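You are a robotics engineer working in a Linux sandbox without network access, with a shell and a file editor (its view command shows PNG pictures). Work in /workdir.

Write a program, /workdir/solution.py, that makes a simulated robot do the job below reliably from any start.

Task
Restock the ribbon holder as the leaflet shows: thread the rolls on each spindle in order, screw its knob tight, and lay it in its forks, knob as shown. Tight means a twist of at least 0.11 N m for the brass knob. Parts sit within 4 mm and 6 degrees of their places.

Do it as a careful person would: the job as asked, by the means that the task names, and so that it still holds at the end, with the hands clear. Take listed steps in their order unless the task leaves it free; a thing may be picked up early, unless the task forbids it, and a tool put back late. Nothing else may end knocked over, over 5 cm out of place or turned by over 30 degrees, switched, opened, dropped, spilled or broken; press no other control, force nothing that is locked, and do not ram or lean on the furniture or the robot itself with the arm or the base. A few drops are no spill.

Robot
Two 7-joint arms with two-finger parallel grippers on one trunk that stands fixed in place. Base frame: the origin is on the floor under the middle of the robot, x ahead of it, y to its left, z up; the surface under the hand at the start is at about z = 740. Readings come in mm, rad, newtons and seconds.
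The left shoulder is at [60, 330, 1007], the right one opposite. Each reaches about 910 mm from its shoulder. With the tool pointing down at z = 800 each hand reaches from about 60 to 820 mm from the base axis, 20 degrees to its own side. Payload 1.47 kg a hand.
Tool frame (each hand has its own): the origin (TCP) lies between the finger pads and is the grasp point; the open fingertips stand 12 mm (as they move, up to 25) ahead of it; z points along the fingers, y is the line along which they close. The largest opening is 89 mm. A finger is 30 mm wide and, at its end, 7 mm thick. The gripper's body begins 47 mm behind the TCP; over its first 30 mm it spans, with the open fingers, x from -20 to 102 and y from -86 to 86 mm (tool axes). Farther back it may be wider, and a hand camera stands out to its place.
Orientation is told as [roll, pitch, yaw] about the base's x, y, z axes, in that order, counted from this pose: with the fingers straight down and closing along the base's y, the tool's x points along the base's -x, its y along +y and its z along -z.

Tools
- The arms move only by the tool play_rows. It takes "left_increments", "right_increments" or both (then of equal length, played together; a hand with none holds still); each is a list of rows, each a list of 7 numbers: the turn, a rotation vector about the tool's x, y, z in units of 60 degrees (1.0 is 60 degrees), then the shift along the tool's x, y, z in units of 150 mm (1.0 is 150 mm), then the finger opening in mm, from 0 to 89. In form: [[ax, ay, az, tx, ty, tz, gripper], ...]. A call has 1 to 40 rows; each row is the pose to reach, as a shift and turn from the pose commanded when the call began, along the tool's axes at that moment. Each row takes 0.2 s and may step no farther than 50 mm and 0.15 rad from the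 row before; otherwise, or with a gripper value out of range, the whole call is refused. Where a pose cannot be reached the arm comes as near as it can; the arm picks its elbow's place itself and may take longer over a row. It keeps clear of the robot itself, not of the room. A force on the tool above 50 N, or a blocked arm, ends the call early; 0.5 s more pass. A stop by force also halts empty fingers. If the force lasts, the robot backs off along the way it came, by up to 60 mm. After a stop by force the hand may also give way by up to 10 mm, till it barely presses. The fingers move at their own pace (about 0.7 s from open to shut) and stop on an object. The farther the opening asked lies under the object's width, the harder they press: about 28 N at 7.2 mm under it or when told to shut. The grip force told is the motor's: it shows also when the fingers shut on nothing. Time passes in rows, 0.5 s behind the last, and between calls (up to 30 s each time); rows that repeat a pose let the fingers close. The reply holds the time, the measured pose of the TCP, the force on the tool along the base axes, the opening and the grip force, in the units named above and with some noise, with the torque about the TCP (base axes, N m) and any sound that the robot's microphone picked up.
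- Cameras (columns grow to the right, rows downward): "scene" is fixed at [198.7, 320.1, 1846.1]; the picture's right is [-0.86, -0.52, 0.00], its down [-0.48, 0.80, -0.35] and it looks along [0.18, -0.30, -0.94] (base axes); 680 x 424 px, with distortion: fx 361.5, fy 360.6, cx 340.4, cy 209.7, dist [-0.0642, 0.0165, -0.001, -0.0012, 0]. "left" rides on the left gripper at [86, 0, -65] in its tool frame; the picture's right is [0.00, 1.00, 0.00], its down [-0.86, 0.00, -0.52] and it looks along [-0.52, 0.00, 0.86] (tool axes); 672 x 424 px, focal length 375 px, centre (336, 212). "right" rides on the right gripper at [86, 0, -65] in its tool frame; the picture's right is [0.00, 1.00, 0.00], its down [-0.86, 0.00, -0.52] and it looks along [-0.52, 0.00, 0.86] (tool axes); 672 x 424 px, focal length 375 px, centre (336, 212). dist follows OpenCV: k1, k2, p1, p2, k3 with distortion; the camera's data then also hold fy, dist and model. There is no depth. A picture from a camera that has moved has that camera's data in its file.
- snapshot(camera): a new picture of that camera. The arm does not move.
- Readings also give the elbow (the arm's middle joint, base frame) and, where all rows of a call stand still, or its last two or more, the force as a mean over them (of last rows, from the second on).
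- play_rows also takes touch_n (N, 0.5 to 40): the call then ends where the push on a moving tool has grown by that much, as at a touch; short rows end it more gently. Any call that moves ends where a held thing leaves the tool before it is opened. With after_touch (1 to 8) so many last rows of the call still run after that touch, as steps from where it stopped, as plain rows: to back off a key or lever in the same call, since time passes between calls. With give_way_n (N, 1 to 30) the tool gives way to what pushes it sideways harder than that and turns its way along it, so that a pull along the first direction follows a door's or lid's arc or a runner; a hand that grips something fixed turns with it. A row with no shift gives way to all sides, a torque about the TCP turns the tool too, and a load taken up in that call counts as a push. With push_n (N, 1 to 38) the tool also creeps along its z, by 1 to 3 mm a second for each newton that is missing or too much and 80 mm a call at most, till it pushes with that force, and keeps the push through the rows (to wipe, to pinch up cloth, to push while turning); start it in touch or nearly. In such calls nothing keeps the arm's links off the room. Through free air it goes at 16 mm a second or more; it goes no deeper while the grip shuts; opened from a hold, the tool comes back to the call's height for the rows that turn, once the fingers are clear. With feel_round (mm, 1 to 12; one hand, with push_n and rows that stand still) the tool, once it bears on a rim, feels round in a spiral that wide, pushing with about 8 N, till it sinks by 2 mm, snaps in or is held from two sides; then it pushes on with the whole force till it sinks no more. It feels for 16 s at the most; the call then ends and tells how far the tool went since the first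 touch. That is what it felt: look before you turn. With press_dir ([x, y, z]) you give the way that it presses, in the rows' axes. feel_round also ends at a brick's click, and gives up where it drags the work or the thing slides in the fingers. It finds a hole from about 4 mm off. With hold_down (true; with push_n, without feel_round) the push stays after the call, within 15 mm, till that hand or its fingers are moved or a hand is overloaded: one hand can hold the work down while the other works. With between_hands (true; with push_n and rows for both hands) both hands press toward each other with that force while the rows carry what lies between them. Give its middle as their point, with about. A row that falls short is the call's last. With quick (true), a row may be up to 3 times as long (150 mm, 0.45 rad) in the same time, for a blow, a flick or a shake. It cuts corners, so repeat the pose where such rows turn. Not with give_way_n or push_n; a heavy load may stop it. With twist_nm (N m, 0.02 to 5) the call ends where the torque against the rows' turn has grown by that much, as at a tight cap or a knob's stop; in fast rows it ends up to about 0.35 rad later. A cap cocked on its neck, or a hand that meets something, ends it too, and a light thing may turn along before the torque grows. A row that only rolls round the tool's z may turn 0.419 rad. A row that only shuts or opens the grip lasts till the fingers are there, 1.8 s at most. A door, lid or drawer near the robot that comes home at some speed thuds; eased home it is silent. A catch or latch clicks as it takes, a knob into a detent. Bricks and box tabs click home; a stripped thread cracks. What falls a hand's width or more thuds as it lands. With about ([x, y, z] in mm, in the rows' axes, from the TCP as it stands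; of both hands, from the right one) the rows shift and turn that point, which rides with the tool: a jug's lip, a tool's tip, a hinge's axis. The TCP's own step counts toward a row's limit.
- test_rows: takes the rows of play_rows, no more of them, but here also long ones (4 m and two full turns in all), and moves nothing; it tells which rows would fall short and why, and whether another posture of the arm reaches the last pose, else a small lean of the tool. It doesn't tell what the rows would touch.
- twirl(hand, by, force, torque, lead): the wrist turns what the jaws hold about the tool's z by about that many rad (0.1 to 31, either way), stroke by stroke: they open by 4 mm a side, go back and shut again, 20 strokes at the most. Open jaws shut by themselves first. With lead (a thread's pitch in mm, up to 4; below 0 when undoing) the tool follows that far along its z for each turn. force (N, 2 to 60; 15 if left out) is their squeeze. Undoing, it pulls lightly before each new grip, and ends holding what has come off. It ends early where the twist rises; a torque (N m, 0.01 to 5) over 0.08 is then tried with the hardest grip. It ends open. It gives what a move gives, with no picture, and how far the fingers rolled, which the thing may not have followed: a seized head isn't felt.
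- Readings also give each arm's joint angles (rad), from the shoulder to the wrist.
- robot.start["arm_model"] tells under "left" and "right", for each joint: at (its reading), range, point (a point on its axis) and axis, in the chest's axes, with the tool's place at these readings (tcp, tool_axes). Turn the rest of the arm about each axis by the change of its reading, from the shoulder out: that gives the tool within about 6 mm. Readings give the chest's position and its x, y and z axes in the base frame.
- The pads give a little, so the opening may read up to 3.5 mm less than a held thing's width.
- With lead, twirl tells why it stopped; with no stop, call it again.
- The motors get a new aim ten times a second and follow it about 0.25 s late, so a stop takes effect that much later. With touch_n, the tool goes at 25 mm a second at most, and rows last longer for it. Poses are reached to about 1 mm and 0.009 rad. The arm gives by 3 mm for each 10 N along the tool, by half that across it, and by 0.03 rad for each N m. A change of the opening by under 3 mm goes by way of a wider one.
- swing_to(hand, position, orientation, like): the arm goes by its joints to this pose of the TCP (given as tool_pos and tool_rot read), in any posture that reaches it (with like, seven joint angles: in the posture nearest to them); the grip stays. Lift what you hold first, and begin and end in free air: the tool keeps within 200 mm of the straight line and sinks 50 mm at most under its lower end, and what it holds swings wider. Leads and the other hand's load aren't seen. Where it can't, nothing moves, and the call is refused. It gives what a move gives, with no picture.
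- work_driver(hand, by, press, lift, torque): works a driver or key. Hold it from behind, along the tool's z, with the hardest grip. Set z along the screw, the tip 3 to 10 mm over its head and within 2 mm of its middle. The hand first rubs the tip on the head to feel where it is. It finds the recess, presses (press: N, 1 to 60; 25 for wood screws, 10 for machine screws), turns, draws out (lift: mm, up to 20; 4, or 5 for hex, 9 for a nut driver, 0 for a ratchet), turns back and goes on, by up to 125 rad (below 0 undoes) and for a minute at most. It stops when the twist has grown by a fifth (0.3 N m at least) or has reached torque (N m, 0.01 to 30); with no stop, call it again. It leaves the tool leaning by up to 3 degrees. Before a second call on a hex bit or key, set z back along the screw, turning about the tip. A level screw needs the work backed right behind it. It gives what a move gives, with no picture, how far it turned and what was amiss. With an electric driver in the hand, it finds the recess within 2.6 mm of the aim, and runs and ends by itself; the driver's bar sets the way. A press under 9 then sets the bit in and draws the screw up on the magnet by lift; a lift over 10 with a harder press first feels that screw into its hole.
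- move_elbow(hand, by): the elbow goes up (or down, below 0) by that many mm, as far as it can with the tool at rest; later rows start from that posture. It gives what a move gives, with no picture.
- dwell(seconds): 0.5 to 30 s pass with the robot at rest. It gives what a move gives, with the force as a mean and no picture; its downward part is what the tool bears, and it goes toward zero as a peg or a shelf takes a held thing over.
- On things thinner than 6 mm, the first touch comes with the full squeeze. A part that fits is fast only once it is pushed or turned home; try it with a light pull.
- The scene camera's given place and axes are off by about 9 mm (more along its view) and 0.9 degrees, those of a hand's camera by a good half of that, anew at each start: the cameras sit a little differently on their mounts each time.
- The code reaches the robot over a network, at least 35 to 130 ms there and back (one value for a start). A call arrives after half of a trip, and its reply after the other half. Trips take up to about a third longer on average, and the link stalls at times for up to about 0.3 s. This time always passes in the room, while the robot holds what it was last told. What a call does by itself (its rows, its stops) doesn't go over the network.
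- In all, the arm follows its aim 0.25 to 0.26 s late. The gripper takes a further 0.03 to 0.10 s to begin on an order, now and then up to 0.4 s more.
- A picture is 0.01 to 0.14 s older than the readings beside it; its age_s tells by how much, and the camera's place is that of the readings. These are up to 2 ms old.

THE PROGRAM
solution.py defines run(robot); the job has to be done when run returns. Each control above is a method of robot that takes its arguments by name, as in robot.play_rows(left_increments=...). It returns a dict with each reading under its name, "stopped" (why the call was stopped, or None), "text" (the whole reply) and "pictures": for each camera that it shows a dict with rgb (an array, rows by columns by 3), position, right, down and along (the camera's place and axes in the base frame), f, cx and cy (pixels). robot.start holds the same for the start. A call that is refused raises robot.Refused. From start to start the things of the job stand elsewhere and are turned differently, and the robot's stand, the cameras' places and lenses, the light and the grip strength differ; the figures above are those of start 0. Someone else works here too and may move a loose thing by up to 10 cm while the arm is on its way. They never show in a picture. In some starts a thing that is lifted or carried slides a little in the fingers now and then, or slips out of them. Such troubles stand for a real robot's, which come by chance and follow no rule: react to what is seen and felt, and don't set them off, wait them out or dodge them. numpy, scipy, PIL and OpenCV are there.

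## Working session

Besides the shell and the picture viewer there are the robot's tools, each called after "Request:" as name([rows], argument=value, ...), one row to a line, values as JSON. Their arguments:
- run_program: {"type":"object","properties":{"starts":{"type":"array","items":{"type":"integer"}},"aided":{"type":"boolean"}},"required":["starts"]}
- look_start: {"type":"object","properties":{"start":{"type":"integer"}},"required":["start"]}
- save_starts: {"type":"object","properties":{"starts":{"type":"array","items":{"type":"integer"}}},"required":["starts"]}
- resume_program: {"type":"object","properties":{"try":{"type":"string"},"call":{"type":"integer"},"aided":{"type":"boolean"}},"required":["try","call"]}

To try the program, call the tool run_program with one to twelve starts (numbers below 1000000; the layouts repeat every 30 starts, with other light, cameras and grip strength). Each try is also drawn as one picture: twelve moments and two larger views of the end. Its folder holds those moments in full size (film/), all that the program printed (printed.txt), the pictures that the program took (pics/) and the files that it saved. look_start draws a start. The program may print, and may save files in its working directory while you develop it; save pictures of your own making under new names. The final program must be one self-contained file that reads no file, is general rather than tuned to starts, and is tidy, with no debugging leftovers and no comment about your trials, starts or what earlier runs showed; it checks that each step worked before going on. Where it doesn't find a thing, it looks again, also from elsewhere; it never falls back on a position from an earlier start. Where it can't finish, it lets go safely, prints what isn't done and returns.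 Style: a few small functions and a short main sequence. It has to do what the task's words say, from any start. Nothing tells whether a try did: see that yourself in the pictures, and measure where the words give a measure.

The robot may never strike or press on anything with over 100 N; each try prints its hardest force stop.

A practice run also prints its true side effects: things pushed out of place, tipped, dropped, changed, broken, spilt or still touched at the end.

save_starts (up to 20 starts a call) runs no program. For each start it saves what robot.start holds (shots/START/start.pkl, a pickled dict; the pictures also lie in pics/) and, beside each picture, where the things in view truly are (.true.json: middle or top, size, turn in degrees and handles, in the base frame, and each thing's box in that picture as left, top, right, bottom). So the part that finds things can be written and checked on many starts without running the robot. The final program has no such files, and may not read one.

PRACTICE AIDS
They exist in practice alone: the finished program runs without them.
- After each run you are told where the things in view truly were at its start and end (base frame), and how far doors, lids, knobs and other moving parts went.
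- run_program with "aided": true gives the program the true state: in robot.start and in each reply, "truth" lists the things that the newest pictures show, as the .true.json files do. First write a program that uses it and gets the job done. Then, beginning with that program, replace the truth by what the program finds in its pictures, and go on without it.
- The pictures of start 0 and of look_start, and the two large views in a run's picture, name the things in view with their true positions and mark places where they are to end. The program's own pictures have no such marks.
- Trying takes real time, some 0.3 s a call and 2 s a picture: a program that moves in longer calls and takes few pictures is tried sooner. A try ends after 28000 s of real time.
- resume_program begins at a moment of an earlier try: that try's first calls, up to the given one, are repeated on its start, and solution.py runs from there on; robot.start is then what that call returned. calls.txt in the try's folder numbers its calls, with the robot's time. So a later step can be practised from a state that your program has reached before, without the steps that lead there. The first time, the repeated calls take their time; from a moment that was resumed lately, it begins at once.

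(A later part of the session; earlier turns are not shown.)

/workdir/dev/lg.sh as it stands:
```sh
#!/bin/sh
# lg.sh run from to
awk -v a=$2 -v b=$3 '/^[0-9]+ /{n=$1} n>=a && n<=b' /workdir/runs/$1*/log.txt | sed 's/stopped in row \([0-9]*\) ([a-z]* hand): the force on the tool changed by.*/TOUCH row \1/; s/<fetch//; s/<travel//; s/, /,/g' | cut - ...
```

```bash
cd /workdir && cat src/c_parts.py src/d_bench.py
```

```text
# ---------------------------------------------------------------- the parts

TABLE = 740.0
# The leaflet's rolls from the hex head on; colours are shares of a roll's white core.
NARROW = {"red": (0.75, 0.19, 0.24), "orange": (0.92, 0.50, 0.20), "yellow": (0.94, 0.89, 0.21),
          "green": (0.22, 0.61, 0.33), "blue": (0.21, 0.38, 0.84), "purple": (0.46, 0.27, 0.73),
          "white": (0.95, 0.98, 1.00)}
WIDE = {"pink": (0.95, 0.60, 0.79), "teal": (0.16, 0.63, 0.67), "black": (0.19, 0.20, 0.22),
        "gold": (0.74, 0.62, 0.32), "brown": (0.40, 0.27, 0.22)}
RIBBONS = {**NARROW, **WIDE}
COLOURS = {**RIBBONS, "knob": (0.85, 0.68, 0.22), "spindle": (0.5, 0.5, 0.52), "table": (0.82, 0.76, 0.64)}
# Each part as cylinders along its z: radius, from, to.
SHAPES = {**{name: [(26, 0, 19.6)] for name in NARROW}, **{name: [(29, 0, 27.8)] for name in WIDE},
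          "knob": [(14, 0, 3), (7.5, 3, 21), (16, 21, 33)],
          "spindle": [(22, 0, 7), (7.5, 7, 25), (14, 25, 28), (7, 28, 173), (4, 173, 183)]}
COLLAR, SHOULDER, TIP = 28, 173, 183
FLAT = (9, 9, 0, 0, 0, 0)


class Part:
    def __init__(self, name, pose=None, shape=None):
        self.name, self.pose, self.lost, self.loose = name, pose, pose is None, True
        self.dropped = False
        self.kind = "roll" if name in RIBBONS else name
        self.shape = shape or SHAPES[name]
        self.height = self.shape[-1][2]
        self.width = 14 if name == "spindle" else 2 * max(radius for radius, _, _ in self.shape)

    @property
    def standing(self):
        return self.pose[2, 2] > 0.95

    @property
    def middle(self):
        return place(self.pose, self.height / 2 * Z)

    def solids(self, pose=None, inset=0):
        """Points on each of its cylinders."""
        pose = self.pose if pose is None else pose
        return [place(pose, np.vstack([circle(r, z, int(r * 0.7) + 2)
                                       for z in np.linspace(low + inset, high - inset, int((high - low) / 11) + 2)
                                       for r in np.arange(radius - inset, 2.5, -14)]))
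                for radius, low, high in self.shape]

    def rests(self):
        """The poses in which it can rest on the table, standing first."""
        lean, z = {"knob": (84, 14), "spindle": (94.5, 20.5)}.get(self.name, (90, self.width / 2))
        lying = frame([0 if self.name == "spindle" else -self.height / 2, 0, z], turn(Y, lean))
        return [frame(), lying] + [frame(self.height * Z, turn(Y, 180))] * (self.name == "knob")


class Assembly(Part):
    """A spindle with its rolls and its knob on; its bands are their colours, radii and places along it."""

    def __init__(self, rolls, pose):
        radius, pitch = rolls[0].width / 2, rolls[0].height
        knob = [(r, low + SHOULDER, high + SHOULDER) for r, low, high in SHAPES["knob"]]
        super().__init__("assembly", pose, SHAPES["spindle"][:3] + [(radius, COLLAR, SHOULDER)] + knob)
        self.play = SHOULDER - COLLAR - pitch * len(rolls)
        self.bands = [(roll.name, radius, COLLAR + 2 + (k + share) * pitch) for k, roll in enumerate(rolls)
                      for share in (0.2, 0.8) if roll.name not in ("white", "black")]
        self.bands += [("knob", 16, SHOULDER + z) for z in (23, 31)]


def height(name):
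    return SHAPES[name][-1][2]


def hex_edges():
    flats = [turn(Z, angle) for angle in range(30, 390, 60)]
    return np.array([[*axes @ [20, y, 7], *axes @ X, 0] for axes in flats for y in np.linspace(-9, 9, 8)])


def outline(name):
    """The edges by which a part is located, and the feature that falls across them."""
    if name == "knob":
        return np.r_[round_edge(15.5, 32.5, facing=-1), round_edge(14, 0, facing=1)], brassiness
    if name == "assembly":
        return np.r_[round_edge(14, SHOULDER + 3, facing=-1), round_edge(14, SHOULDER, facing=1)], brassiness
    if name == "spindle":
        return hex_edges(), darkness
    second = round_edge(26, height(name), facing=-1) if name == "white" else round_edge(12.25, height(name))
    return np.r_[round_edge(7.8, height(name), inward=True), second], lightness


def best_trace(views, name, guesses, slack):
    """The best fit of a part's outline from several first guesses, with the share of it that lies on an edge."""
    return max((trace(views, guess, *outline(name), slack, (4, 3, 2, 1.5, 1)) for guess in guesses),
               key=lambda fit: fit[1])


def shade_of(view, name):
    """The tint that a colour has in this camera."""
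    return view.arm.table_tint + tint(200 * np.array(COLOURS[name])) - tint(200 * np.array(COLOURS["table"]))


def shows(view, points, name, rather_than):
    """Whether most of these points look more like one colour than like another."""
    tints = tint(view.sample(points[None])[0])
    lead = norm(tints - shade_of(view, rather_than), axis=1) - norm(tints - shade_of(view, name), axis=1)
    return np.sum(lead > 0) > max(np.sum(lead < 0), len(points) / 5)


def ribbon_colour(view, top):
    """Which roll has its upper face here, if any."""
    core, ribbon = np.median(np.nan_to_num(view.sample(place(top, [circle(10, 0), circle(19, 0)]))), 1)
    misses = {name: norm(ribbon / (core + 1e-6) - colour) for name, colour in RIBBONS.items()}
    name = min(misses, key=misses.get)
    return name if misses[name] < 0.3 else None


def find_rolls(view, middle, half):
    """The rolls that lie flat on the table in one picture: their poses by colour."""
    grid = top_view(middle, half, TABLE + 24)
    light = lightness(view.sample(grid))
    ring = band_mean(light, 8.5, 11.5)
    spread = np.sqrt(np.maximum(band_mean(light ** 2, 8.5, 11.5) - ring ** 2, 0))
    rolls = {}
    for point in peaks(ring - spread - band_mean(light, 0, 5), grid, 0.25):
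        name = ribbon_colour(view, frame(point))
        if name and name not in rolls:
            top = height(name) * Z
            guess = frame(view.hit(point, TABLE + top[2]) - top)
            pose, share = trace([view], guess, *outline(name), (9, 9, 9, 0, 0, 0), (2, 1.5, 1))
            if share > 0.75:
                perched = pose[2, 3] > TABLE + 5 and norm(view.pose[:3, 3] - point) < 220
                rolls[name] = pose if perched else frame(view.hit(place(pose, top), TABLE + top[2]) - top)
    return rolls


def calibrate(arm, views, middle, half):
    """Finds how the camera sits on its mount from the rolls that its pictures show; returns their poses."""
    seen = [(view, name, place(pose, height(name) * Z)) for view in views
            for name, pose in find_rolls(view, middle, half).items()]
    names = sorted({name for _, name, _ in seen})
    if len(seen) - len(names) < 4:
        raise Mishap("too few rolls are in view")
    tops = np.array([np.median([top for _, n, top in seen if n == name], 0) for name in names])
    seen = [(view, names.index(name), view.project(top)) for view, name, top in seen]

    def misses(x):
        arm.mount = x[:6] * [4, 4, 4, 0.01, 0.01, 0.01]
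        poses, points = {view: view.pose for view in views}, tops + x[6:].reshape(-1, 2) @ [X, Y]
        return np.r_[np.ravel([view.project(points[k], poses[view]) - pixel for view, k, pixel in seen]), 0.15 * x[:6]]

    x = np.zeros(6 + 2 * len(names))
    for loss, scale in ("soft_l1", 1.0), ("cauchy", 0.25):
        x = least_squares(misses, x, loss=loss, f_scale=scale).x
    misses(x)
    return {name: frame([*(top[:2] + d), TABLE]) for name, top, d in zip(names, tops, x[6:].reshape(-1, 2))}


def likeness(view, name, known):
    """A map of how much each pixel looks like this part rather than the table; known solids count for little."""
    wanted = tint(200 * np.array(COLOURS[name])) - tint(200 * np.array(COLOURS["table"]))
    like = 2 * (tint(view.image) - view.arm.table_tint) @ wanted / (wanted @ wanted) - 0.4
    table = table_colours(view)[:, 0]
    shade = view.image[..., 0] / np.nanpercentile(table if np.isfinite(table).any() else view.image[..., 0], 75)
    if name == "knob":
        like = np.maximum(like, (shade - 1.15) / 0.15)
    if name == "spindle":
        like = np.maximum(like * (shade < 1), (0.55 - shade) / 0.15)
    return np.clip(like, 0, np.where(view.covered(known), 0.4, 1)).astype(np.float32)


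def support(maps, points):
    """For each row of points, how far the maps agree that they lie inside the part."""
    samples = np.concatenate([view.sample(points, image) for view, image in maps], 1)
    return np.nansum(samples, 1) / np.maximum(np.isfinite(samples).sum(1), min(len(maps), 1.5) * 0.9 * points.shape[1])


def fit_rest(maps, points, seed, yaws):
    """The place and yaw near a seed at which the points have the most support."""
    moves = filled([-1] * 3, [1] * 3, 2)
    tries = np.array([[*seed[:2], yaw] for yaw in yaws])
    for size in 8, 6, 4, 2, 1:
        tries = np.unique((tries[:, None] + size * moves * [1, 1, 0.5 * (len(yaws) > 1)]).reshape(-1, 3), axis=0)
        axes = Rot.from_euler("z", tries[:, 2:], degrees=True).as_matrix()
        scores = support(maps, points @ axes.transpose(0, 2, 1) + (tries * [1, 1, 0] + TABLE * Z)[:, None])
        tries = tries[np.argsort(-scores)[:6]]
    return scores.max(), frame([*tries[0, :2], TABLE], turn(Z, tries[0, 2]))


def find_part(views, part, known, spots):
    """Where a part rests, in any attitude, near one of the spots on the table; None if nowhere."""
    maps = [(view, likeness(view, part.name, known)) for view in views]
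    core = np.r_[circle(8, 5, 6), circle(3, 12, 3)]
    coarse = np.concatenate([support(maps, chunk[:, None] + core) for chunk in np.array_split(spots, 4)])
    fits, favour = [], (0, 0.1) if part.name == "spindle" else (0.02 if part.dropped else 0.2, 0, 0)
    for seed in peaks(coarse, spots, 0.45, 25, 5):
        for k, rest in enumerate(part.rests()):
            solids = part.solids(rest, 1.2)
            points = np.vstack(solids[:3] if k == 0 else solids)
            half_turn = 90 if part.kind == "roll" else 180
            score, pose = fit_rest(maps, points, seed, range(-half_turn, half_turn, 8) if k == 1 else [0])
            if score > 0.68:
                fits.append((score + favour[k], pose @ rest))
    return max(fits, key=lambda fit: fit[0], default=(0, None))[1]


def hue_map(view, name):
    """How much each pixel has this colour's hue, whatever its depth of colour."""
    grey = shade_of(view, "spindle")
    tints, wanted = tint(view.image) - grey, shade_of(view, name) - grey
    along = tints @ unit(wanted)
    across = norm(tints - along[..., None] * unit(wanted), axis=-1)
    return np.clip(np.minimum(4 * along / norm(wanted) - 1.6, 2 - 6 * across / (abs(along) + 0.1)), 0, 1)


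def assembly_support(maps, whole, guesses):
    """For each guess (middle, then axis), how well each band's colour fills its outline and ends there."""
    middles, axes, scores = guesses[:, :3], guesses[:, 3:], []
    for view, images in maps:
        side = np.cross(axes, view.pose[:3, 3] - middles)
        side /= norm(side, axis=1, keepdims=True)
        front = np.cross(side, axes)
        ring = np.stack([a * side + np.sqrt(max(1 - a * a, 0)) * front for a in (-1.15, 1.15, -0.9, 0.9, -0.4, 0.4)], 1)
        for name, radius, z in whole.bands:
            samples = view.sample((middles + (z - whole.height / 2) * axes)[:, None] + radius * ring, images[name])
            scores.append(np.nan_to_num(samples, nan=0.3) @ [-0.2, -0.2, 0.25, 0.25, 0.25, 0.25])
    return np.mean(scores, 0)


def find_assembly(views, whole, spots):
    """Where a full spindle lies or leans near these spots, by its sequence of colours; None if nowhere."""
    maps = [(view, {name: hue_map(view, name).astype(np.float32) for name, _, _ in whole.bands}) for view in views]
    random = np.random.default_rng(0)
    guesses = np.c_[random.choice(spots, 30000) + random.uniform(25, 100, (30000, 1)) * Z,
                    random.normal(size=(30000, 3)) * [1, 1, 0.15]]
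    for spread in np.geomspace(14, 0.5, 20):
        guesses[:, 3:] /= norm(guesses[:, 3:], axis=1, keepdims=True)
        scores = assembly_support(maps, whole, guesses)
        best = guesses[np.argsort(-scores)[:60]]
        guesses = np.repeat(best, 40, 0) + spread * random.normal(size=(2400, 6)) * np.repeat([1, 0.015], 3)
    middle, axis = np.split(best.mean(0), 2)
    return frame(middle - whole.height / 2 * axis, upright(unit(axis))) if scores.max() > 0.45 else None


def stud_contrast(view, tip):
    """How much a spindle's bright stud stands out from what is round it, within 4 mm of this place."""
    light = lightness(view.sample(top_view(tip[:2], (20, 20), tip[2] - 8, 1.0)))
    contrast = band_mean(light, 0, 4, 1.0) - band_mean(light, 10, 15, 1.0)
    return np.nan_to_num(contrast[17:24, 17:24]).max()


# ---------------------------------------------------------------- the bench
# Its frame lies on the table under the middle of the socket block, with x toward the holder.

BLOCK, PLATE = [(-32, -95, 0), (32, 95, 16)], [(75, -114, 0), (224, 114, 8)]
SOCKET_Y, SOCKET_FLOOR = 55, 4
FRONT_FORKS, BACK_FORKS = (110, 0, 56.5), (190, 0, 96.5)
FORK_Y, FORKS_MIDDLE = 84, 100.25  # the second is measured along a spindle, from its hex head
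FIXTURES = np.array([BLOCK, PLATE, [(-9, -113, 0), (9, 113, 5)], [(141, -137, 0), (159, 137, 5)]]
                    + [[(x - 17, y - 3, 0), (x + 17, y + 3, z + 17)]
                       for x, _, z in (FRONT_FORKS, BACK_FORKS) for y in (-FORK_Y, FORK_Y)], float)
FRONT_EDGE, BACK_STRIP, HALF_WIDTH = -160, 385, 590
OFF_TABLE = np.array([[(FRONT_EDGE - 120, y, 0), (FRONT_EDGE, y + 200, 0)] for y in range(-700, 700, 200)], float)
LEAFLET = filled((0, -215, 0), (0, 215, 280), 16) @ turn(Y, 12).T


def plate_edges(low, high):
    """A plate's outline but for its screw tabs: upper edges where the side faces away, lower ones elsewhere."""
    middle, half, rows = np.add(low, high) * [0.5, 0.5, 0], np.subtract(high, low) / 2, []
    for across, along in (X, Y), (Y, X):
        for offset in np.arange(3 - half @ along, half @ along - 2, 6):
            if across is X or abs(offset) > 18:
                rows += [[*middle + sign * across * half + offset * along + z * Z, *sign * across, facing]
                         for sign in (-1, 1) for z, facing in ((high[2], -1), (0, 1))]
    return np.array(rows)


def match(image, grid, boxes):
    """The score and frame at which boxes, turned by up to 30 degrees, best stand out in a top view."""
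    fits = []
    for yaw in range(-30, 31, 3):
        points = (top_view((0, 0), (280, 280), 0, 4) @ turn(Z, yaw))[:, :, None, :2]
        out = np.maximum(boxes[:, 0, :2] - points, points - boxes[:, 1, :2]).max(-1).min(-1)
        inside, around = out < 0, abs(out - 14) < 10
        score = cv2.filter2D(image, -1, inside / inside.sum() - around / around.sum(), borderType=cv2.BORDER_REPLICATE)
        fits.append((score.max(), frame(grid[np.unravel_index(score.argmax(), score.shape)], turn(Z, yaw))))
    return max(fits, key=lambda fit: fit[0])


def spot_bench(view):
    """The bench's rough frame, from the dark pattern that block and holder make."""
    grid = top_view((600, 50), (400, 500), TABLE, 4)
    dark = darkness(view.sample(grid + 10 * Z))
    score, pose = match(np.nan_to_num(dark - np.nanmedian(dark)), grid, FIXTURES[:2])
    if score < 0.25:
        raise Mishap("the holder isn't in view")
    return pose


def fit_bench(views, rough):
    edges = np.r_[plate_edges(*BLOCK), plate_edges(*PLATE)]
    pose, share = trace(views, rough, edges, darkness, (9, 9, 0, 0, 0, 0.1), (14, 6, 2, 1))
    if share < 0.5:
        raise Mishap("the holder's outline isn't clear")
    return pose


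def table_colours(view):
    return view.sample(place(view.arm.bench, top_view((50, 0), (200, 560), 0, 10))).reshape(-1, 3)


def find_leaflet(views, bench):
    """The frame of the leaflet's lower edge, from the patch of table that no picture shows."""
    local = top_view((360, 0), (200, 400), 0, 4)
    offs = np.array([norm(tint(view.sample(place(bench, local))) - view.arm.table_tint, axis=-1) for view in views])
    hidden = np.nan_to_num(np.clip(np.fmin.reduce(offs) / 0.05 - 1.2, 0, 1), nan=0.5)
    hidden[(local[..., 0] < PLATE[1][0] + 4) & (abs(local[..., 1]) < PLATE[1][1] + 4)] = 0.3
    return bench @ match(hidden, local, np.array([[(0, -210), (70, 210)]]))[1]
```

```bash
cd /workdir && cat src/e_cell.py src/f_plan.py src/g_hand.py
```

```text
# ---------------------------------------------------------------- what is where

TRUNK = np.vstack([circle(60, z, 24) for z in range(740, 1000, 20)] + [filled((50, -200, 950), (50, 200, 1060), 25)])
# Viewpoints for the left arm, mirrored for the right: the bench's x and y, distance and heading.
SURVEY = [(60, 290, 500, 60), (20, 170, 320, 85), (80, 110, 330, 0), (20, 170, 320, -85), (60, 230, 500, -70)]
SWEEP = [(x, y, 380, heading) for x, heading in ((-70, 20), (200, -20)) for y in (60, 260, 460)]


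class Cell:
    """The arms, the parts, and what else stands on the table."""

    def __init__(self, robot):
        self.arms = [Arm(robot, "left"), Arm(robot, "right")]
        self.parts = [Part(name) for name in [*RIBBONS, "knob", "knob", "spindle", "spindle"]]
        self.bench = self.leaflet = self.spots = None
        self.fixed, self.backdrop = TRUNK, []

    def furnish(self, bench, leaflet):
        self.bench, self.leaflet = bench, leaflet
        back = filled((BACK_STRIP, -HALF_WIDTH, 0), (BACK_STRIP, HALF_WIDTH, 150), 25)
        self.fixed = np.vstack([TRUNK, place(leaflet, LEAFLET), place(bench, back)]
                               + [place(bench, filled(*box)) for box in FIXTURES])
        self.backdrop = [*place(bench, corners(np.r_[FIXTURES, OFF_TABLE])), place(leaflet, LEAFLET),
                         place(leaflet, filled((0, -215, 0), (160, 215, 0), 99))]
        spots = place(bench, filled((FRONT_EDGE, -HALF_WIDTH, 0), (BACK_STRIP, HALF_WIDTH, 0), 5)[::2])
        ahead, aside, _ = place(inv(leaflet), spots).T
        self.spots = spots[(ahead < 0) | (abs(aside) > 215)]

    def solids(self, *but):
        held = [arm.load for arm in self.arms]
        return [solid for part in self.parts if not (part.lost or part in but or part in held) for solid in part.solids()]

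    def obstacles(self, *but):
        return np.vstack([self.fixed, *self.solids(*but)])

    def loose(self, name):
        return [part for part in self.parts if part.name == name and part.loose]

    def nearest(self, name, point):
        return min(self.loose(name), key=lambda part: np.inf if part.pose is None else norm(part.middle - point))

    def arm_for(self, point):
        return min(self.arms, key=lambda arm: norm(arm.shoulder - point) + 60 * arm.parked)


def viewpoint(arm, target, distance, heading):
    """A pose whose camera looks down at the target, leaning only as far as the arm's reach needs."""
    side = unit(np.cross(target - arm.shoulder, Z))
    for lean in range(0, 60, 4):
        axes = turn(side, lean) @ tool(heading, 31)
        pose = frame(target - axes @ (CAMERA + distance * ALONG), axes)
        back = -axes @ ALONG
        pose = shifted(pose, back * max(0, CLEAR_Z - pose[2, 3]) / back[2])
        if arm.stretch(pose) < 600:
            break
    return arm.within_reach(pose)


def look_at(cell, arm, target, distance, heading):
    travel(cell, arm, viewpoint(arm, target, distance, heading))
    return arm.look()


def look_round(cell, point, distance, offsets=((-30, -50, 0), (-30, 50, 0))):
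    """Pictures of a point of the bench from several sides."""
    arm = cell.arm_for(place(cell.bench, point))
    return [look_at(cell, arm, place(arm.bench, point) + offset, distance, 0) for offset in offsets]


def tour(cell, arm, bench, stops):
    return [look_at(cell, arm, place(bench, [x, arm.sign * y, 20]), distance, arm.sign * heading)
            for x, y, distance, heading in stops]


def survey(cell, attempt):
    """Calibrates each camera, and finds the bench, the leaflet and the parts."""
    arm = cell.arms[attempt % 2]
    rough = spot_bench(look_at(cell, arm, np.array([600, 100 * arm.sign, TABLE + 10]), 560, 0))
    views = []
    for arm in cell.arms[::-1] if arm.side == "right" else cell.arms:
        own = tour(cell, arm, rough, SURVEY + SWEEP * (attempt > 0))
        note_rolls(cell, calibrate(arm, own, place(rough, [80, 0, 0])[:2], (270, 540)))
        arm.bench = fit_bench(own, rough)
        arm.table_tint = np.nanmedian(tint(np.vstack([table_colours(view) for view in own])), 0)
        views += own
    cell.furnish(cell.arms[0].bench, find_leaflet(views, cell.arms[0].bench))
    for part in cell.parts:
        if part.lost:
            locate(cell, part, views, cell.spots)


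def note_rolls(cell, poses):
    for part in cell.parts:
        if part.loose and part.name in poses:
            part.pose, part.lost, part.dropped = poses[part.name], False, False


def locate(cell, part, views, spots):
    """Finds a part near these spots of the table in new pictures, or marks it lost."""
    part.lost = True
    if part.kind == "roll":
        low, high = spots.min(0)[:2], spots.max(0)[:2]
        for view in views:
            note_rolls(cell, find_rolls(view, (low + high) / 2, (high - low) / 2 + 15))
    if part.lost and (part.kind != "roll" or part.dropped):
        pose = (find_assembly(views, part, spots) if part.kind == "assembly"
                else find_part(views, part, cell.backdrop + cell.solids(), spots))
        if pose is not None:
            part.pose, part.lost = pose, False
    return not part.lost


def near(cell, part, radius):
    return cell.spots[norm((cell.spots - part.middle)[:, :2], axis=1) < radius]


def seek(cell, part):
    """Looks for a lost part round its last place, then all over the table."""
    if part.pose is not None:
        target = near(cell, part, 300)[norm(near(cell, part, 300) - part.middle, axis=1).argmin()]
        arm = cell.arm_for(target)
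        views = [look_at(cell, arm, target + [x, y, 0], 380, 0) for x, y in ((-70, 0), (40, 90), (40, -90))]
        if locate(cell, part, views, near(cell, part, 250)):
            return
    part.dropped = True
    if not locate(cell, part, sum((tour(cell, arm, cell.bench, SWEEP) for arm in cell.arms), []), cell.spots):
        raise Unfinished(f"the {part.name} is nowhere to be seen")


# ---------------------------------------------------------------- planning

CLEAR_Z = 985  # at this height the fingers pass over a standing spindle
# For each kind of part: the height on it of the fingers' lowest corner, how far the fingertips reach
# past its axis, and the tilts of the hand, best first, with which it can be put in place.
GRIPS = {"roll": (3, 12, (35, 45, 25, 55, 70, 85)), "knob": (18, 8, (0,)), "spindle": (120, 6, (0, 12)),
         "assembly": (83, 16, (80, 90, 72))}
ANY_TILT = (35, 0, 50, 20, 65, 80)


def grip_pose(part, tilt):
    """The tool's pose in the frame of the part that it holds."""
    low, past, _ = GRIPS[part.kind]
    axes, sine = tool(0, tilt), np.sin(np.radians(tilt))
    return frame([past * sine, 0, low + 15 * sine] - axes[:, 2] * finger_reach(part.width), axes)


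def opening_for(part):
    return 56 if part.name == "spindle" else part.width + 16


def clearance(pose, boxes, obstacles):
    local = (obstacles - pose[:3, 3]) @ pose[:3, :3]
    local = local[np.all((local > boxes.min((0, 1)) - 30) & (local < boxes.max((0, 1)) + 30), 1), None]
    outside = np.maximum(np.maximum(boxes[:, 0] - local, local - boxes[:, 1]), 0)
    return norm(outside, axis=-1).min(initial=30)


def cost(arm, pose, lift, boxes, obstacles):
    """How awkward it is to bring the hand down from this lift to a pose; infinite if it can't be done."""
    stretches = [arm.stretch(shifted(pose, z * Z)) for z in (0, lift)]
    _, bearing, _, _, _, roll = arm.polar(pose)
    if max(stretches) > MOST_STRETCH or min(stretches) < 260 or abs(roll) > 150:
        return np.inf
    room = clearance(pose, boxes, obstacles)
    if room < 2 or place(pose, corners(boxes))[..., 2].min() < TABLE + 1:
        return np.inf
    swing = norm(difference(arm.pose, pose)[3:])
    return ((max(max(stretches) - 560, 0) / 35) ** 2 + (max(360 - min(stretches), 0) / 50) ** 2
            + (12 / room) ** 2 + (roll / 100) ** 4 + (max(-arm.sign * bearing, 0) / 52) ** 8 + 0.1 * swing)


def best_spin(arm, part, pose, grip, lift, obstacles, step=10):
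    """The cost and tool pose of the best way round to hold a part that has this pose."""
    boxes = gripper_boxes(opening_for(part))
    options = [spun(pose, spin) @ grip for spin in range(0, 360, step)]
    return min(((cost(arm, option, lift, boxes, obstacles), option) for option in options), key=lambda pair: pair[0])


def plan_grasp(cell, part, start, goal, tilts):
    """The arm, grip and tool pose with which a part is best taken from a pose to a goal, or None."""
    here, there, plans = cell.obstacles(part), cell.obstacles(part, *goal.beside), []
    for arm in cell.arms:
        for rank, tilt in enumerate(tilts):
            grip = grip_pose(part, tilt)
            put = best_spin(arm, part, cell.bench @ goal.pose, grip, goal.lift, there)[0]
            pick, pose = best_spin(arm, part, start, grip, 25, here) if put < np.inf else (np.inf, None)
            if pick < np.inf:
                plans.append((pick + put + 0.6 * rank + 1.2 * arm.parked + 3 * arm.balks, arm, grip, pose))
    return min(plans, key=lambda plan: plan[0])[1:] if plans else None


class Goal:
    """A part's pose in the bench frame, the lift from which it is lowered there, and the parts that it joins."""

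    def __init__(self, pose, lift=25, beside=()):
        self.pose, self.lift, self.beside = pose, lift, beside


def free_places(cell, part, toward):
    """Goals on bare table, the nearest to a point first."""
    spots = filled((FRONT_EDGE + 55, -400, 0), (200, 400, 0), 50)[::2]
    obstacles = place(inv(cell.bench), cell.obstacles(part))[:, :2]
    free = [spot for spot in spots if norm(obstacles - spot[:2], axis=1).min() > 50]
    return [Goal(frame(spot)) for spot in sorted(free, key=lambda spot: norm(place(cell.bench, spot) - toward))]


def plan_direct(cell, part, start, goal):
    """The arm and grip for a part that can't be set down on the way."""
    plan = plan_grasp(cell, part, start, goal, GRIPS[part.kind][2])
    if not plan:
        raise Unfinished(f"no hand can get at the {part.name}")
    return plan[:2]


def plan_fetch(cell, part, goal):
    """A grasp that leads to the goal, or else one that leads to a better place on the table, with that place."""
    tilts = GRIPS[part.kind][2]
    direct = plan_grasp(cell, part, part.pose, goal, tilts)
    if direct:
        return *direct, None
    for stopover in free_places(cell, part, [400, cell.bench[1, 3] / 2, TABLE])[:20]:
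        if plan_grasp(cell, part, cell.bench @ stopover.pose, goal, tilts):
            first = plan_grasp(cell, part, part.pose, stopover, ANY_TILT)
            if first:
                return *first, stopover
    raise Unfinished(f"no hand can get at the {part.name}")


def travel(cell, arm, goal):
    """Takes the hand to a pose, once the other arm is out of the way."""
    for other in cell.arms:
        if other is not arm and not other.parked:
            steer(cell, other, frame([230, other.sign * 640, 1100], tool(other.sign * 50, 0)))
            other.parked = True
    arm.parked = False
    steer(cell, arm, goal)


def steer(cell, arm, goal):
    if arm.askew and not arm.load and norm((goal - arm.pose)[:3, 3]) > 130:
        straighten(cell, arm)
    if not fly(cell, arm, goal):
        arm.balks += 1
        straighten(cell, arm)
        raise Mishap(f"the {arm.side} hand did not get where it was sent")


def straighten(cell, arm):
    """Raises the hand into free air and swings the joints to their plain posture, with the elbow on top."""
    ready = arm.unpolar(400, -15 * arm.sign, 170, 0, 0, 0)
    fly(cell, arm, ready)
    if arm.pose[2, 3] > ready[2, 3] - 60:
        arm.swing(ready, [0.26, -0.3, 0, 1.6, 0, 1.7, 0])


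def fly(cell, arm, goal):
    """Takes the hand up, over everything and down to a pose; tells whether it got there."""
    boxes, obstacles = gripper_boxes(max(arm.gap, 0 if arm.load else arm.opening)), cell.obstacles()
    if arm.load:
        boxes = np.r_[boxes, [(solid.min(0), solid.max(0)) for solid in arm.load.solids(arm.in_hand)]]
    routes = []
    for z in max(arm.pose[2, 3], goal[2, 3]) + np.arange(0, 270, 25):
        up, over = arm.within_reach(raised(arm.pose, z)), arm.within_reach(raised(goal, z))
        across = [arm.within_reach(pose) for pose in arm.arc(up, over, 36)]
        routes.append((min(clearance(pose, boxes, obstacles) for pose in across), up, across))
        if routes[-1][0] > 24:
            break
    _, up, across = max(routes, key=lambda route: route[0])
    poses = [arm.pose]
    for pose in [up, *across, goal, goal]:
        poses += line(poses[-1], pose)
    return arm.play(poses[1:]) and norm(difference(arm.pose, goal) * [1, 1, 1, 100, 100, 100]) < 12


# ---------------------------------------------------------------- picking up and putting down

def approach(arm, part, pose):
    """The pose from which the hand closes in on a grasp."""
    if part.kind == "assembly":
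        return pose @ frame(-55 * Z)
    return arm.within_reach(shifted(pose, (85 if part.kind == "spindle" else 55) * Z))


def confirm(cell, arm, part, pose):
    """Looks at a part from over its grasp; tells whether it is still where it was."""
    before, arm.opening, views = part.middle, opening_for(part), []
    stops = [shifted(raised(pose, CLEAR_Z), aside * pose[:3, 1] * [1, 1, 0]) for aside in (-45, 45)]
    for stop in [approach(arm, part, pose)] if part.kind == "roll" and part.standing else stops:
        travel(cell, arm, arm.within_reach(stop))
        views.append(arm.look())
    if not locate(cell, part, views, near(cell, part, 130)):
        return False
    if part.kind == "spindle" and part.standing:
        part.pose = fit_hex(views, part.pose)
    return norm(part.middle - before) < 15


def fit_hex(views, pose):
    return best_trace(views, "spindle", [spun(pose, yaw) for yaw in range(0, 60, 10)], (9, 9, 0, 0, 0, 0.3))[0]


def take(cell, arm, part, grip):
    """Grasps a part, feeling its way in, and lifts it a little."""
    price, pose = best_spin(arm, part, part.pose, grip, 25, cell.obstacles(part))
    if price == np.inf:
        raise Mishap(f"there is no room round the {part.name}")
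    arm.opening, start = opening_for(part), approach(arm, part, pose)
    travel(cell, arm, start)
    part.lost = True
    if not arm.move(pose, 10, touch_n=5):
        arm.move(start, 15)
        raise Mishap(f"the fingers met something over the {part.name}")
    if part.kind == "knob" and part.standing:
        centre, share = trace([arm.look()], pose @ inv(grip), *outline("knob"), FLAT)
        pose = centre @ grip if share > 0.4 else pose
    arm.settle(pose, tolerance=0.6 if part.kind == "knob" else 1.5)
    arm.grip(0)
    if not -5 < arm.gap - part.width < 2:
        arm.grip(opening_for(part))
        arm.move(start, 15)
        raise Mishap(f"the fingers did not close on the {part.name}")
    arm.load, arm.in_hand = part, inv(arm.pose) @ (part.pose if part.kind == "spindle" else pose @ inv(grip))
    arm.move(shifted(arm.pose, 25 * Z), 8)
    if part.kind == "spindle" and part.standing:
        arm.in_hand = inv(arm.pose) @ fit_hex([arm.look()], arm.pose @ arm.in_hand)


def check_hold(arm, slack):
    """Measures in a picture how the part sits in the fingers."""
    held = arm.pose @ arm.in_hand
    guesses = [held @ frame(slide * Z) for slide in ((0, -3, 3, -6, -9, -12) if slack[2] else [0])]
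    pose, share = best_trace([arm.look()], arm.load.name, guesses, slack)
    if share < 0.35:
        raise Mishap(f"the {arm.load.name} has shifted in the fingers")
    arm.in_hand = inv(arm.pose) @ pose


def aim(cell, arm, goal, step=10):
    """The tool pose that best brings the held part to a goal."""
    price, pose = best_spin(arm, arm.load, arm.bench @ goal.pose, inv(arm.in_hand), goal.lift,
                            cell.obstacles(*goal.beside), step)
    if price == np.inf:
        raise Mishap(f"the {arm.load.name} can't be put in place as it is held")
    return pose


def release(arm, rise):
    part, arm.load = arm.load, None
    part.pose, part.lost = arm.pose @ arm.in_hand, False
    arm.grip(opening_for(part) - 2)
    arm.move(arm.within_reach(shifted(arm.pose, rise * Z)), 25)


def put_down(cell, arm, goal):
    pose, part = aim(cell, arm, goal), arm.load
    travel(cell, arm, shifted(pose, goal.lift * Z))
    arm.move(shifted(pose, -2 * Z), 3, touch_n=3)
    release(arm, 70)
    part.pose, part.dropped = arm.bench @ goal.pose, False


def fetch(cell, part, goal):
    """Brings a part into a hand, held so that it can be put at the goal; returns that arm."""
    for _ in range(6):
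        if part.lost:
            seek(cell, part)
        arm, grip, pose, stopover = plan_fetch(cell, part, goal)
        if confirm(cell, arm, part, pose):
            take(cell, arm, part, grip)
            if not stopover:
                return arm
            put_down(cell, arm, stopover)
    raise Mishap(f"the {part.name} could not be picked up")


def free_hands(cell):
    """Puts down what a hand still holds, and opens empty fingers."""
    for arm in cell.arms:
        for goal in free_places(cell, arm.load, arm.pose[:3, 3]) if arm.load else []:
            if arm.load and best_spin(arm, arm.load, arm.bench @ goal.pose, inv(arm.in_hand), goal.lift,
                                      cell.obstacles())[0] < np.inf:
                put_down(cell, arm, goal)
        if not arm.load and arm.opening == 0:
            arm.grip(max(arm.gap + 10, 44))


def let_go(cell):
    """Leaves both hands empty and raised, as far as that can be done."""
    try:
        free_hands(cell)
    except Mishap as mishap:
        print("While letting go:", mishap)
    for arm in cell.arms:
        if not arm.load:
            arm.move(arm.within_reach(raised(arm.pose, CLEAR_Z)), 25)


def achieve(cell, step, *arguments):
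    """Repeats a step that checks its own work until it has worked."""
    for arm in cell.arms:
        arm.balks = 0
    for attempt in range(5):
        try:
            if attempt:
                free_hands(cell)
            return step(cell, *arguments, attempt)
        except (Mishap, cell.arms[0].robot.Refused) as mishap:
            print(f"{step.__name__}: {mishap}")
    raise Unfinished(f"{step.__name__} failed again and again")
```

```bash
cd /workdir && cat dev/wrap.py dev/lib.py dev/x7.py dev/x8.py dev/x9.py; ls runs | tail -30
```

```text
# ======== dev wrapper
import pickle, time, traceback, sys as _sys
class _Rec:
    def __init__(s, robot):
        s.r, s.start, s.n = robot, robot.start, 0
        s.f, s.log, s.t = open('rec.pkl', 'wb'), open('log.txt', 'w'), robot.start['t']
        s.save('start', {}, robot.start)
    def save(s, name, kw, rep):
        rep = dict(rep)
        if rep.get('pictures'): rep['pictures'] = {c: {**p, 'rgb': cv2.imencode('.png', p['rgb'])[1]} for c, p in rep['pictures'].items()}
        pickle.dump((name, kw, rep), s.f); s.f.flush()
    def say(s, *a): print(*a, file=s.log, flush=True)
    def __getattr__(s, name):
        if name == 'Refused': return s.r.Refused
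        def call(**kw):
            s.n += 1
            if s.n > 720: raise RuntimeError('dev cap')
            who = '<'.join(f.name for f in traceback.extract_stack()[::-1] if f.name not in ('call', 'play', 'wrapped', 'achieve', '<genexpr>', '<listcomp>'))
            who = who.replace('<steer<travel', '').split('<restock')[0].split('<_run')[0].split('<run')[0]
            rep = getattr(s.r, name)(**kw); s.save(name, kw, rep); s.t = rep.get('t', s.t)
            h = kw.get('hand') or ('left' if 'left_increments' in kw else 'right' if 'right_increments' in kw else None)
            if h: s.say(s.n, f"t{rep['t']:.0f}", h[0], who, len(kw.get(h + '_increments', [])), rep[h + '_tool_pos'], 'F', rep[h + '_force'], 'gap', rep[h + '_finger_gap'], 'q', np.round(rep[h + '_joint angles'], 1).tolist(), 'ez', int(rep[h + '_elbow'][2]), (rep['stopped'] or '')[:150], *[l[:200] for l in rep['text'].split('\n') if l and not l.startswith(('t:', 'left_', 'right_', 'chest', 'left joints', 'right joints', 'stopped'))])
            else: s.say(s.n, name, who)
            return rep
        return call
_run = run
def _spy(rec, name, show):
    f = globals()[name]
    def wrapped(*a, **k):
        out = f(*a, **k); msg = show(out, *a)
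        if msg: rec.say('   ', name, msg)
        return out
    globals()[name] = wrapped
def _spies(rec):
    np.set_printoptions(suppress=True, precision=1, linewidth=200)
    _spy(rec, 'trace', lambda o, v, p, ol, f, sl, *a: None if _sys._getframe(2).f_code.co_name in ('find_rolls', '<genexpr>') else f"{(difference(p, o[0]) * [1, 1, 1, 57.3, 57.3, 57.3])} {o[1]:.2f} at {o[0][:3, 3]}")
    _spy(rec, 'stud_contrast', lambda o, *a: f"{o:.2f}")
    _spy(rec, 'best_trace', lambda o, v, n, g, sl: f"{n} {(difference(g[0], o[0]) * [1, 1, 1, 57.3, 57.3, 57.3])} {o[1]:.2f} at {o[0][:3, 3]}")
    _spy(rec, 'shows', lambda o, v, p, n, m: f"{n} {m} {o}")
    _spy(rec, 'locate', lambda o, c, p, *a: f"{p.name} {o} {None if p.pose is None else (p.middle, p.pose[:3, 2])}")
    _spy(rec, 'plan_fetch', lambda o, c, p, g: f"{p.name} {o[0].side} tilt {np.degrees(np.arccos(-o[1][2, 2])):.0f} polar {o[0].polar(o[2])} stretch {o[0].stretch(o[2]):.0f} stopover {o[3] and o[3].pose[:2, 3]}")
def run(robot):
    rec = _Rec(robot); _spies(rec)
    plain = print
    globals()['print'] = lambda *a, **k: plain(*a, **k) if k else (plain(f'[{rec.n} t{rec.t:.0f}]', *a), rec.say('!!!', *a))
    try: _run(rec)
    except Exception: rec.say(traceback.format_exc()); plain(traceback.format_exc()[-500:])
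    plain('end', rec.n, rec.t)
import pickle,sys,glob,types,json,os,numpy as np,cv2,warnings
warnings.filterwarnings('ignore')
np.set_printoptions(suppress=True,linewidth=220,precision=1)
sys.path.insert(0,'/workdir/dev')
def source(): return ''.join(open(f).read() for f in sorted(glob.glob('/workdir/src/*.py')))
open('/tmp/all_src.py','w').write(source()); exec(compile(source(),'/tmp/all_src.py','exec'),globals())
from grid import grid as montage
def views_of(run):
    S=pickle.load(open(f'/workdir/runs/{run}/shots.pkl','rb')); arms={s:types.SimpleNamespace(side=s,mount=np.zeros(6)) for s in('left','right')}; V=[]
    for s in S:
        a=arms[s['cam']]; a.pose=s['pose']; a.gap=s['gap']; V.append(View(s['pic'],a)); V[-1].truth=s.get('truth')
    return V,arms
RUNS=sorted(os.path.basename(f) for f in glob.glob('/workdir/runs/016_*'))
NAMES='red orange yellow green blue purple white pink teal black gold brown'.split()
def ordered(start):
    "all things in their true order (merge of partial lists)"
    L=[json.load(open(f'/workdir/shots/{start%30}/pics/000_{c}.true.json'))['things'] for c in ('scene','left','right')]
    for f in glob.glob(f'/workdir/runs/01[56]_start*/shots.pkl'):
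        if int(f.split('start')[1].split('/')[0])%30==start%30:
            for s in pickle.load(open(f,'rb')):
                T=s['truth']
                if isinstance(T,dict): T=sum([v['things'] if isinstance(v,dict) else v for v in T.values() if isinstance(v,(list,dict))],[])
                L.append(T)
    return max(L,key=len)
def calibrated(run):
    V,arms=views_of(run)
    for s,m in pickle.load(open('/workdir/dev/cal.pkl','rb'))[run].items(): arms[s].mount=m
    return V,arms
def crop(v,c,mm=35,size=220,pts=(),img=None):
    uv=v.project(np.array(c,float)); r=mm*v.f/np.linalg.norm(v.pose[:3,3]-c); k=size/2/r
    if not(0<uv[0]<672 and 0<uv[1]<424): return None
    M=np.array([[k,0,size/2-k*uv[0]],[0,k,size/2-k*uv[1]]])
    im=cv2.warpAffine(np.nan_to_num(v.image[:,:,::-1] if img is None else img,nan=128).clip(0,255).astype(np.uint8),M,(size,size),flags=cv2.INTER_CUBIC)
    if im.ndim==2: im=cv2.cvtColor(im,cv2.COLOR_GRAY2BGR)
    for P,col in pts:
        for q in v.project(P): cv2.circle(im,tuple(int(round(x)) for x in M@[*q,1]),1,col,-1)
    return im
def records(run):
    out=[]; f=open(glob.glob(f'/workdir/runs/{run}*/rec.pkl')[0],'rb')
    while True:
        try: name,kw,rep=pickle.load(f)
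        except Exception: return out
        out.append((name,kw,rep))
def decoded(rep):
    rep=dict(rep)
    if rep.get('pictures'): rep['pictures']={c:{**p,'rgb':cv2.imdecode(p['rgb'],1)} for c,p in rep['pictures'].items()}
    return rep
class Rec:
    "views of a recorded run, calibrated by its own survey"
    def __init__(s,run):
        s.R=records(run); s.dir=os.path.dirname(glob.glob(f'/workdir/runs/{run}*/rec.pkl')[0]); s.cell=Cell(types.SimpleNamespace(start=s.R[0][2])); s.arms={a.side:a for a in s.cell.arms}
        s.log=open(s.dir+'/log.txt').read().split('\n'); s.who={int(l.split()[0]):l.split()[2] for l in s.log if ' snapshot ' in l}
        f=s.dir+'/cal.pkl'
        if not os.path.exists(f):
            V=[s.view(n) for n,w in s.who.items() if 'survey' in w][:11]; B=spot_bench(V[0]); c={}
            for k,a in s.arms.items():
                v=[x for x in V[1:] if x.arm is a]; calibrate(a,v,place(B,[80,0,0])[:2],(270,540)); a.bench=fit_bench(v,B)
                c[k]=(a.mount,a.bench,np.nanmedian(tint(np.vstack([table_colours(x) for x in v])),0))
            pickle.dump(c,open(f,'wb'))
        for k,(m,b,t) in pickle.load(open(f,'rb')).items(): a=s.arms[k]; a.mount,a.bench,a.table_tint=m,b,t
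    def view(s,n):
        cam=s.R[n][1]['camera']; a=s.arms[cam]
        a.read(next(r for _,_,r in s.R[n::-1] if cam+'_tool_pos' in r and 'stopped' in r and r.get(cam+'_tool_pos') is not None))
        rep=decoded(s.R[n][2]); v=View(rep['pictures'][cam],a); v.tool=a.pose; v.gap=a.gap; v.n=n; v.raw=rep['pictures'][cam]['rgb']
        T=rep.get('truth') or []
        if isinstance(T,dict): T=sum([x['things'] if isinstance(x,dict) else x for x in T.values() if isinstance(x,(list,dict))],[])
        v.truth=T; return v
    def views(s,pat): 
        import re
        return [s.view(n) for n,w in s.who.items() if re.search(pat,w)]
def label(im,t): cv2.putText(im,str(t),(3,14),0,.45,(0,0,0),3); cv2.putText(im,str(t),(3,14),0,.45,(0,255,255),1); return im
from lib import *
import lib
W=Assembly([Part(n) for n in NARROW],frame())
o=lib.assembly_support
def sp(*a):
    global last; s=o(*a); last=s.max(); return s
lib.assembly_support=sp
for run in ('018_start40','018_start41','018_start43'):
    r=Rec(run); V=r.views('lies_in_forks')
    for a,b in zip(V[::2],V[1::2]):
        P=find_assembly([a,b],W,place(a.arm.bench,filled((0,-120,0),(230,120,0),5)))
        ends=np.outer([COLLAR, SHOULDER], Z)
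        print(run,a.n,None if P is None else (place(P,ends)-place(a.arm.bench@frame([110,100.25,56.5],turn(X,90)),ends)).ravel(),round(last,2))
from lib import *
for run in sys.argv[1:]:
    r=Rec(run); by=round((r.arms['left'].bench[1,3]-20)/50)*50+20
    for v in r.views('check_hold<lay|lies_in_forks'):
        T=[t for t in v.truth if 790<t['centre'][2]<880 and t['centre'][0]>r.arms['left'].bench[0,3]+60 and abs(t['centre'][1]-by)<120]
        print(run,v.n,r.who[v.n][5:15],round(v.tool[1,3]-by,1),[(t['name'][:2],t['centre'][1]-by,t['centre'][2]) if 'roll' not in t['name'] else t['centre'][1]-by for t in T])
from lib import *
r=Rec(sys.argv[1]); a,b=map(int,sys.argv[2:4])
ims=[label(cv2.cvtColor(r.view(n).raw,cv2.COLOR_RGB2BGR),f'{n} {r.who[n][5:45]}') for n in r.who if a<=n<=b]
montage(ims,'m.png',int(sys.argv[4]) if len(sys.argv)>4 else 2,float(sys.argv[5]) if len(sys.argv)>5 else 1)
015_start29
015_start30
015_start31
015_start33
015_start35
015_start4
016_start11
016_start15
016_start24
016_start26
016_start36
016_start37
016_start38
016_start39
016_start4
017_start21
017_start27
017_start3
018_start40
018_start41
018_start42
018_start43
019_start34
019_start45
019_start50
019_start54
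019_start56
019_start68
019_start69
019_start72
```

```bash
cd /workdir && dev/lg.sh 019_start34 392 430 260
```

```text
392 t1053 l move<settle<lay_spindle 2 [809.8,65.3,868.7] F [0.7,0.3,-3.8] gap 56.8 q [0.1,1.0,0.4,1.1,-0.9,0.6,-0.7] ez 1132 
393 t1054 l move<settle<lay_spindle 2 [809.4,64.0,868.3] F [-0.7,0.8,-3.0] gap 56.8 q [0.1,1.0,0.4,1.1,-0.9,0.6,-0.7] ez 1133 
394 t1055 l move<settle<lay_spindle 2 [810.4,65.2,870.5] F [0.5,-0.2,-4.2] gap 56.8 q [0.1,1.0,0.4,1.1,-0.9,0.6,-0.7] ez 1135 
395 t1056 l move<settle<lay_spindle 2 [809.8,64.1,868.9] F [0.4,0.5,-4.3] gap 56.8 q [0.1,1.0,0.4,1.1,-0.9,0.6,-0.7] ez 1127 
396 t1060 l move<lay_spindle 19 [810.3,63.4,839.8] F [0.4,0.7,-0.7] gap 56.8 q [0.1,1.0,0.4,1.1,-0.9,0.6,-0.6] ez 1121 TOUCH row 18
397 t1062 l grip<release<lay_spindle 2 [810.3,63.4,839.8] F [-0.7,-0.3,-1.7] gap 71.8 q [0.1,1.0,0.4,1.1,-0.9,0.6,-0.6] ez 1121 
398 t1063 l move<release<lay_spindle 2 [810.3,63.4,839.8] F [-0.4,-0.2,-0.3] gap 71.8 q [0.1,1.0,0.4,1.1,-0.9,0.6,-0.6] ez 1121 
399 t1066 l move<close_gap<lay_spindle 7 [809.6,8.7,838.7] F [0.6,0.2,-0.1] gap 71.8 q [0.3,1.1,0.4,0.9,-0.9,0.7,-0.6] ez 1091 
400 t1067 l move<settle<close_gap<lay_spindle 2 [810.0,7.9,840.6] F [0.1,-0.1,0.2] gap 71.8 q [0.3,1.1,0.4,0.9,-0.9,0.7,-0.6] ez 1089 
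401 t1068 l grip<close_gap<lay_spindle 2 [809.9,8.0,839.5] F [0.3,0.8,-0.6] gap 57.4 q [0.3,1.1,0.4,0.9,-0.9,0.7,-0.6] ez 1088 
402 t1069 l move<close_gap<lay_spindle 3 [810.6,10.7,841.0] F [-1.7,0.4,0.1] gap 57.4 q [0.3,1.1,0.4,0.9,-0.9,0.7,-0.6] ez 1090 
403 t1070 l grip<close_gap<lay_spindle 2 [810.9,11.4,840.8] F [-0.3,0.1,0.1] gap 72.3 q [0.3,1.1,0.4,0.9,-0.9,0.7,-0.6] ez 1091 
404 t1072 l move<lay_spindle 4 [809.3,13.9,911.8] F [0.6,0.5,-0.3] gap 72.3 q [0.2,1.0,0.4,0.9,-0.8,0.8,-0.7] ez 1121 
405 t1076 l fly<look_at<look_round<lies_in_forks<lay_spindle 18 [758.9,68.5,1033.7] F [0.3,-0.4,1.0] gap 72.3 q [0.2,0.6,0.3,1.3,-0.6,0.8,0.7] ez 1225 
406 snapshot look<look_at<look_round<lies_in_forks<lay_spindle
407 t1078 l fly<look_at<look_round<lies_in_forks<lay_spindle 7 [651.1,68.8,1035.2] F [-0.2,-0.6,-0.1] gap 72.3 q [0.2,0.2,0.3,1.7,-0.5,0.7,0.8] ez 1278 
408 snapshot look<look_at<look_round<lies_in_forks<lay_spindle
    locate assembly True (array([811.9, 64.1,831.3]),array([-0. ,-1. , 0.1]))
!!! lay_spindle: the spindle does not lie in its forks
409 t1085 l fly<take<lay_spindle 19 [779.2,69.2,881.1] F [1.3,0.2,0.2] gap 73.8 q [0.1,0.9,0.4,1.3,-0.8,0.6,-0.7] ez 1165 
410 t1088 l move<take<lay_spindle 7 [810.5,72.5,838.8] F [-0.5,-0.3,-0.5] gap 73.8 q [0.1,1.0,0.4,1.1,-0.8,0.6,-0.8] ez 1115 
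411 t1089 l move<settle<take<lay_spindle 2 [809.2,68.9,834.8] F [-0.4,-0.6,0.1] gap 73.8 q [0.1,1.0,0.4,1.1,-0.8,0.6,-0.8] ez 1114 
412 t1091 l grip<take<lay_spindle 2 [809.4,68.6,835.1] F [0.3,0.2,-0.4] gap 57.9 q [0.1,1.0,0.4,1.1,-0.8,0.6,-0.8] ez 1114 
413 t1092 l move<take<lay_spindle 5 [810.0,69.5,858.4] F [-0.3,0.2,-4.0] gap 57.9 q [0.1,1.0,0.4,1.1,-0.7,0.7,-0.8] ez 1126 
414 t1094 l fly<lay_spindle 7 [805.7,69.7,871.3] F [-0.8,-1.0,-3.8] gap 57.9 q [0.1,0.9,0.4,1.2,-0.9,0.6,-0.7] ez 1143 
415 snapshot look<check_hold<lay_spindle
    best_trace assembly [-0.8 -3.6 -1.   0.   0.   0. ] 0.48 at [805.  169.5 866. ]
416 t1096 l move<settle<lay_spindle 2 [810.6,67.0,872.0] F [0.0,0.6,-3.5] gap 57.9 q [0.1,1.0,0.4,1.1,-0.9,0.6,-0.7] ez 1134 
417 t1098 l move<lay_spindle 20 [810.5,65.7,860.8] F [0.5,0.5,-0.7] gap 57.9 q [0.2,1.0,0.4,1.1,-0.9,0.6,-0.7] ez 1129 TOUCH row 10
418 t1099 l grip<release<lay_spindle 2 [810.5,65.7,860.9] F [-0.5,-0.1,-0.1] gap 71.6 q [0.2,1.0,0.4,1.1,-0.9,0.6,-0.7] ez 1129 
419 t1100 l move<release<lay_spindle 2 [810.5,65.7,860.8] F [0.1,0.4,-0.2] gap 71.6 q [0.2,1.0,0.4,1.1,-0.9,0.6,-0.7] ez 1129 
420 t1102 l move<lay_spindle 4 [810.5,64.6,931.2] F [0.3,0.3,1.0] gap 71.6 q [0.1,0.9,0.4,1.1,-0.8,0.7,-0.8] ez 1152 
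421 t1106 l fly<look_at<look_round<lies_in_forks<lay_spindle 17 [756.6,71.9,1032.1] F [-0.5,0.2,1.6] gap 71.6 q [0.2,0.6,0.3,1.3,-0.5,0.7,0.7] ez 1226 
422 snapshot look<look_at<look_round<lies_in_forks<lay_spindle
423 t1108 l fly<look_at<look_round<lies_in_forks<lay_spindle 6 [651.0,67.7,1034.4] F [-0.9,0.8,0.1] gap 71.6 q [0.2,0.3,0.3,1.7,-0.5,0.7,0.8] ez 1278 
424 snapshot look<look_at<look_round<lies_in_forks<lay_spindle
    locate assembly True (array([823.9, 57.2,815.1]),array([-0.2,-0.8, 0.5]))
!!! lay_spindle: the spindle does not lie in its forks
!!! Stopped: no hand can get at the assembly. Not in place: assembly
425 t1112 l move<let_go 2 [651.2,67.7,1034.4] F [0.9,0.0,-0.6] gap 71.6 q [0.2,0.3,0.3,1.7,-0.5,0.7,0.8] ez 1278 
426 t1113 r move<let_go 2 [228.8,-639.0,1096.8] F [0.4,0.2,-0.1] gap 72.2 q [-0.3,-0.5,-0.6,2.1,-0.3,1.5,0.1] ez 1283 
```

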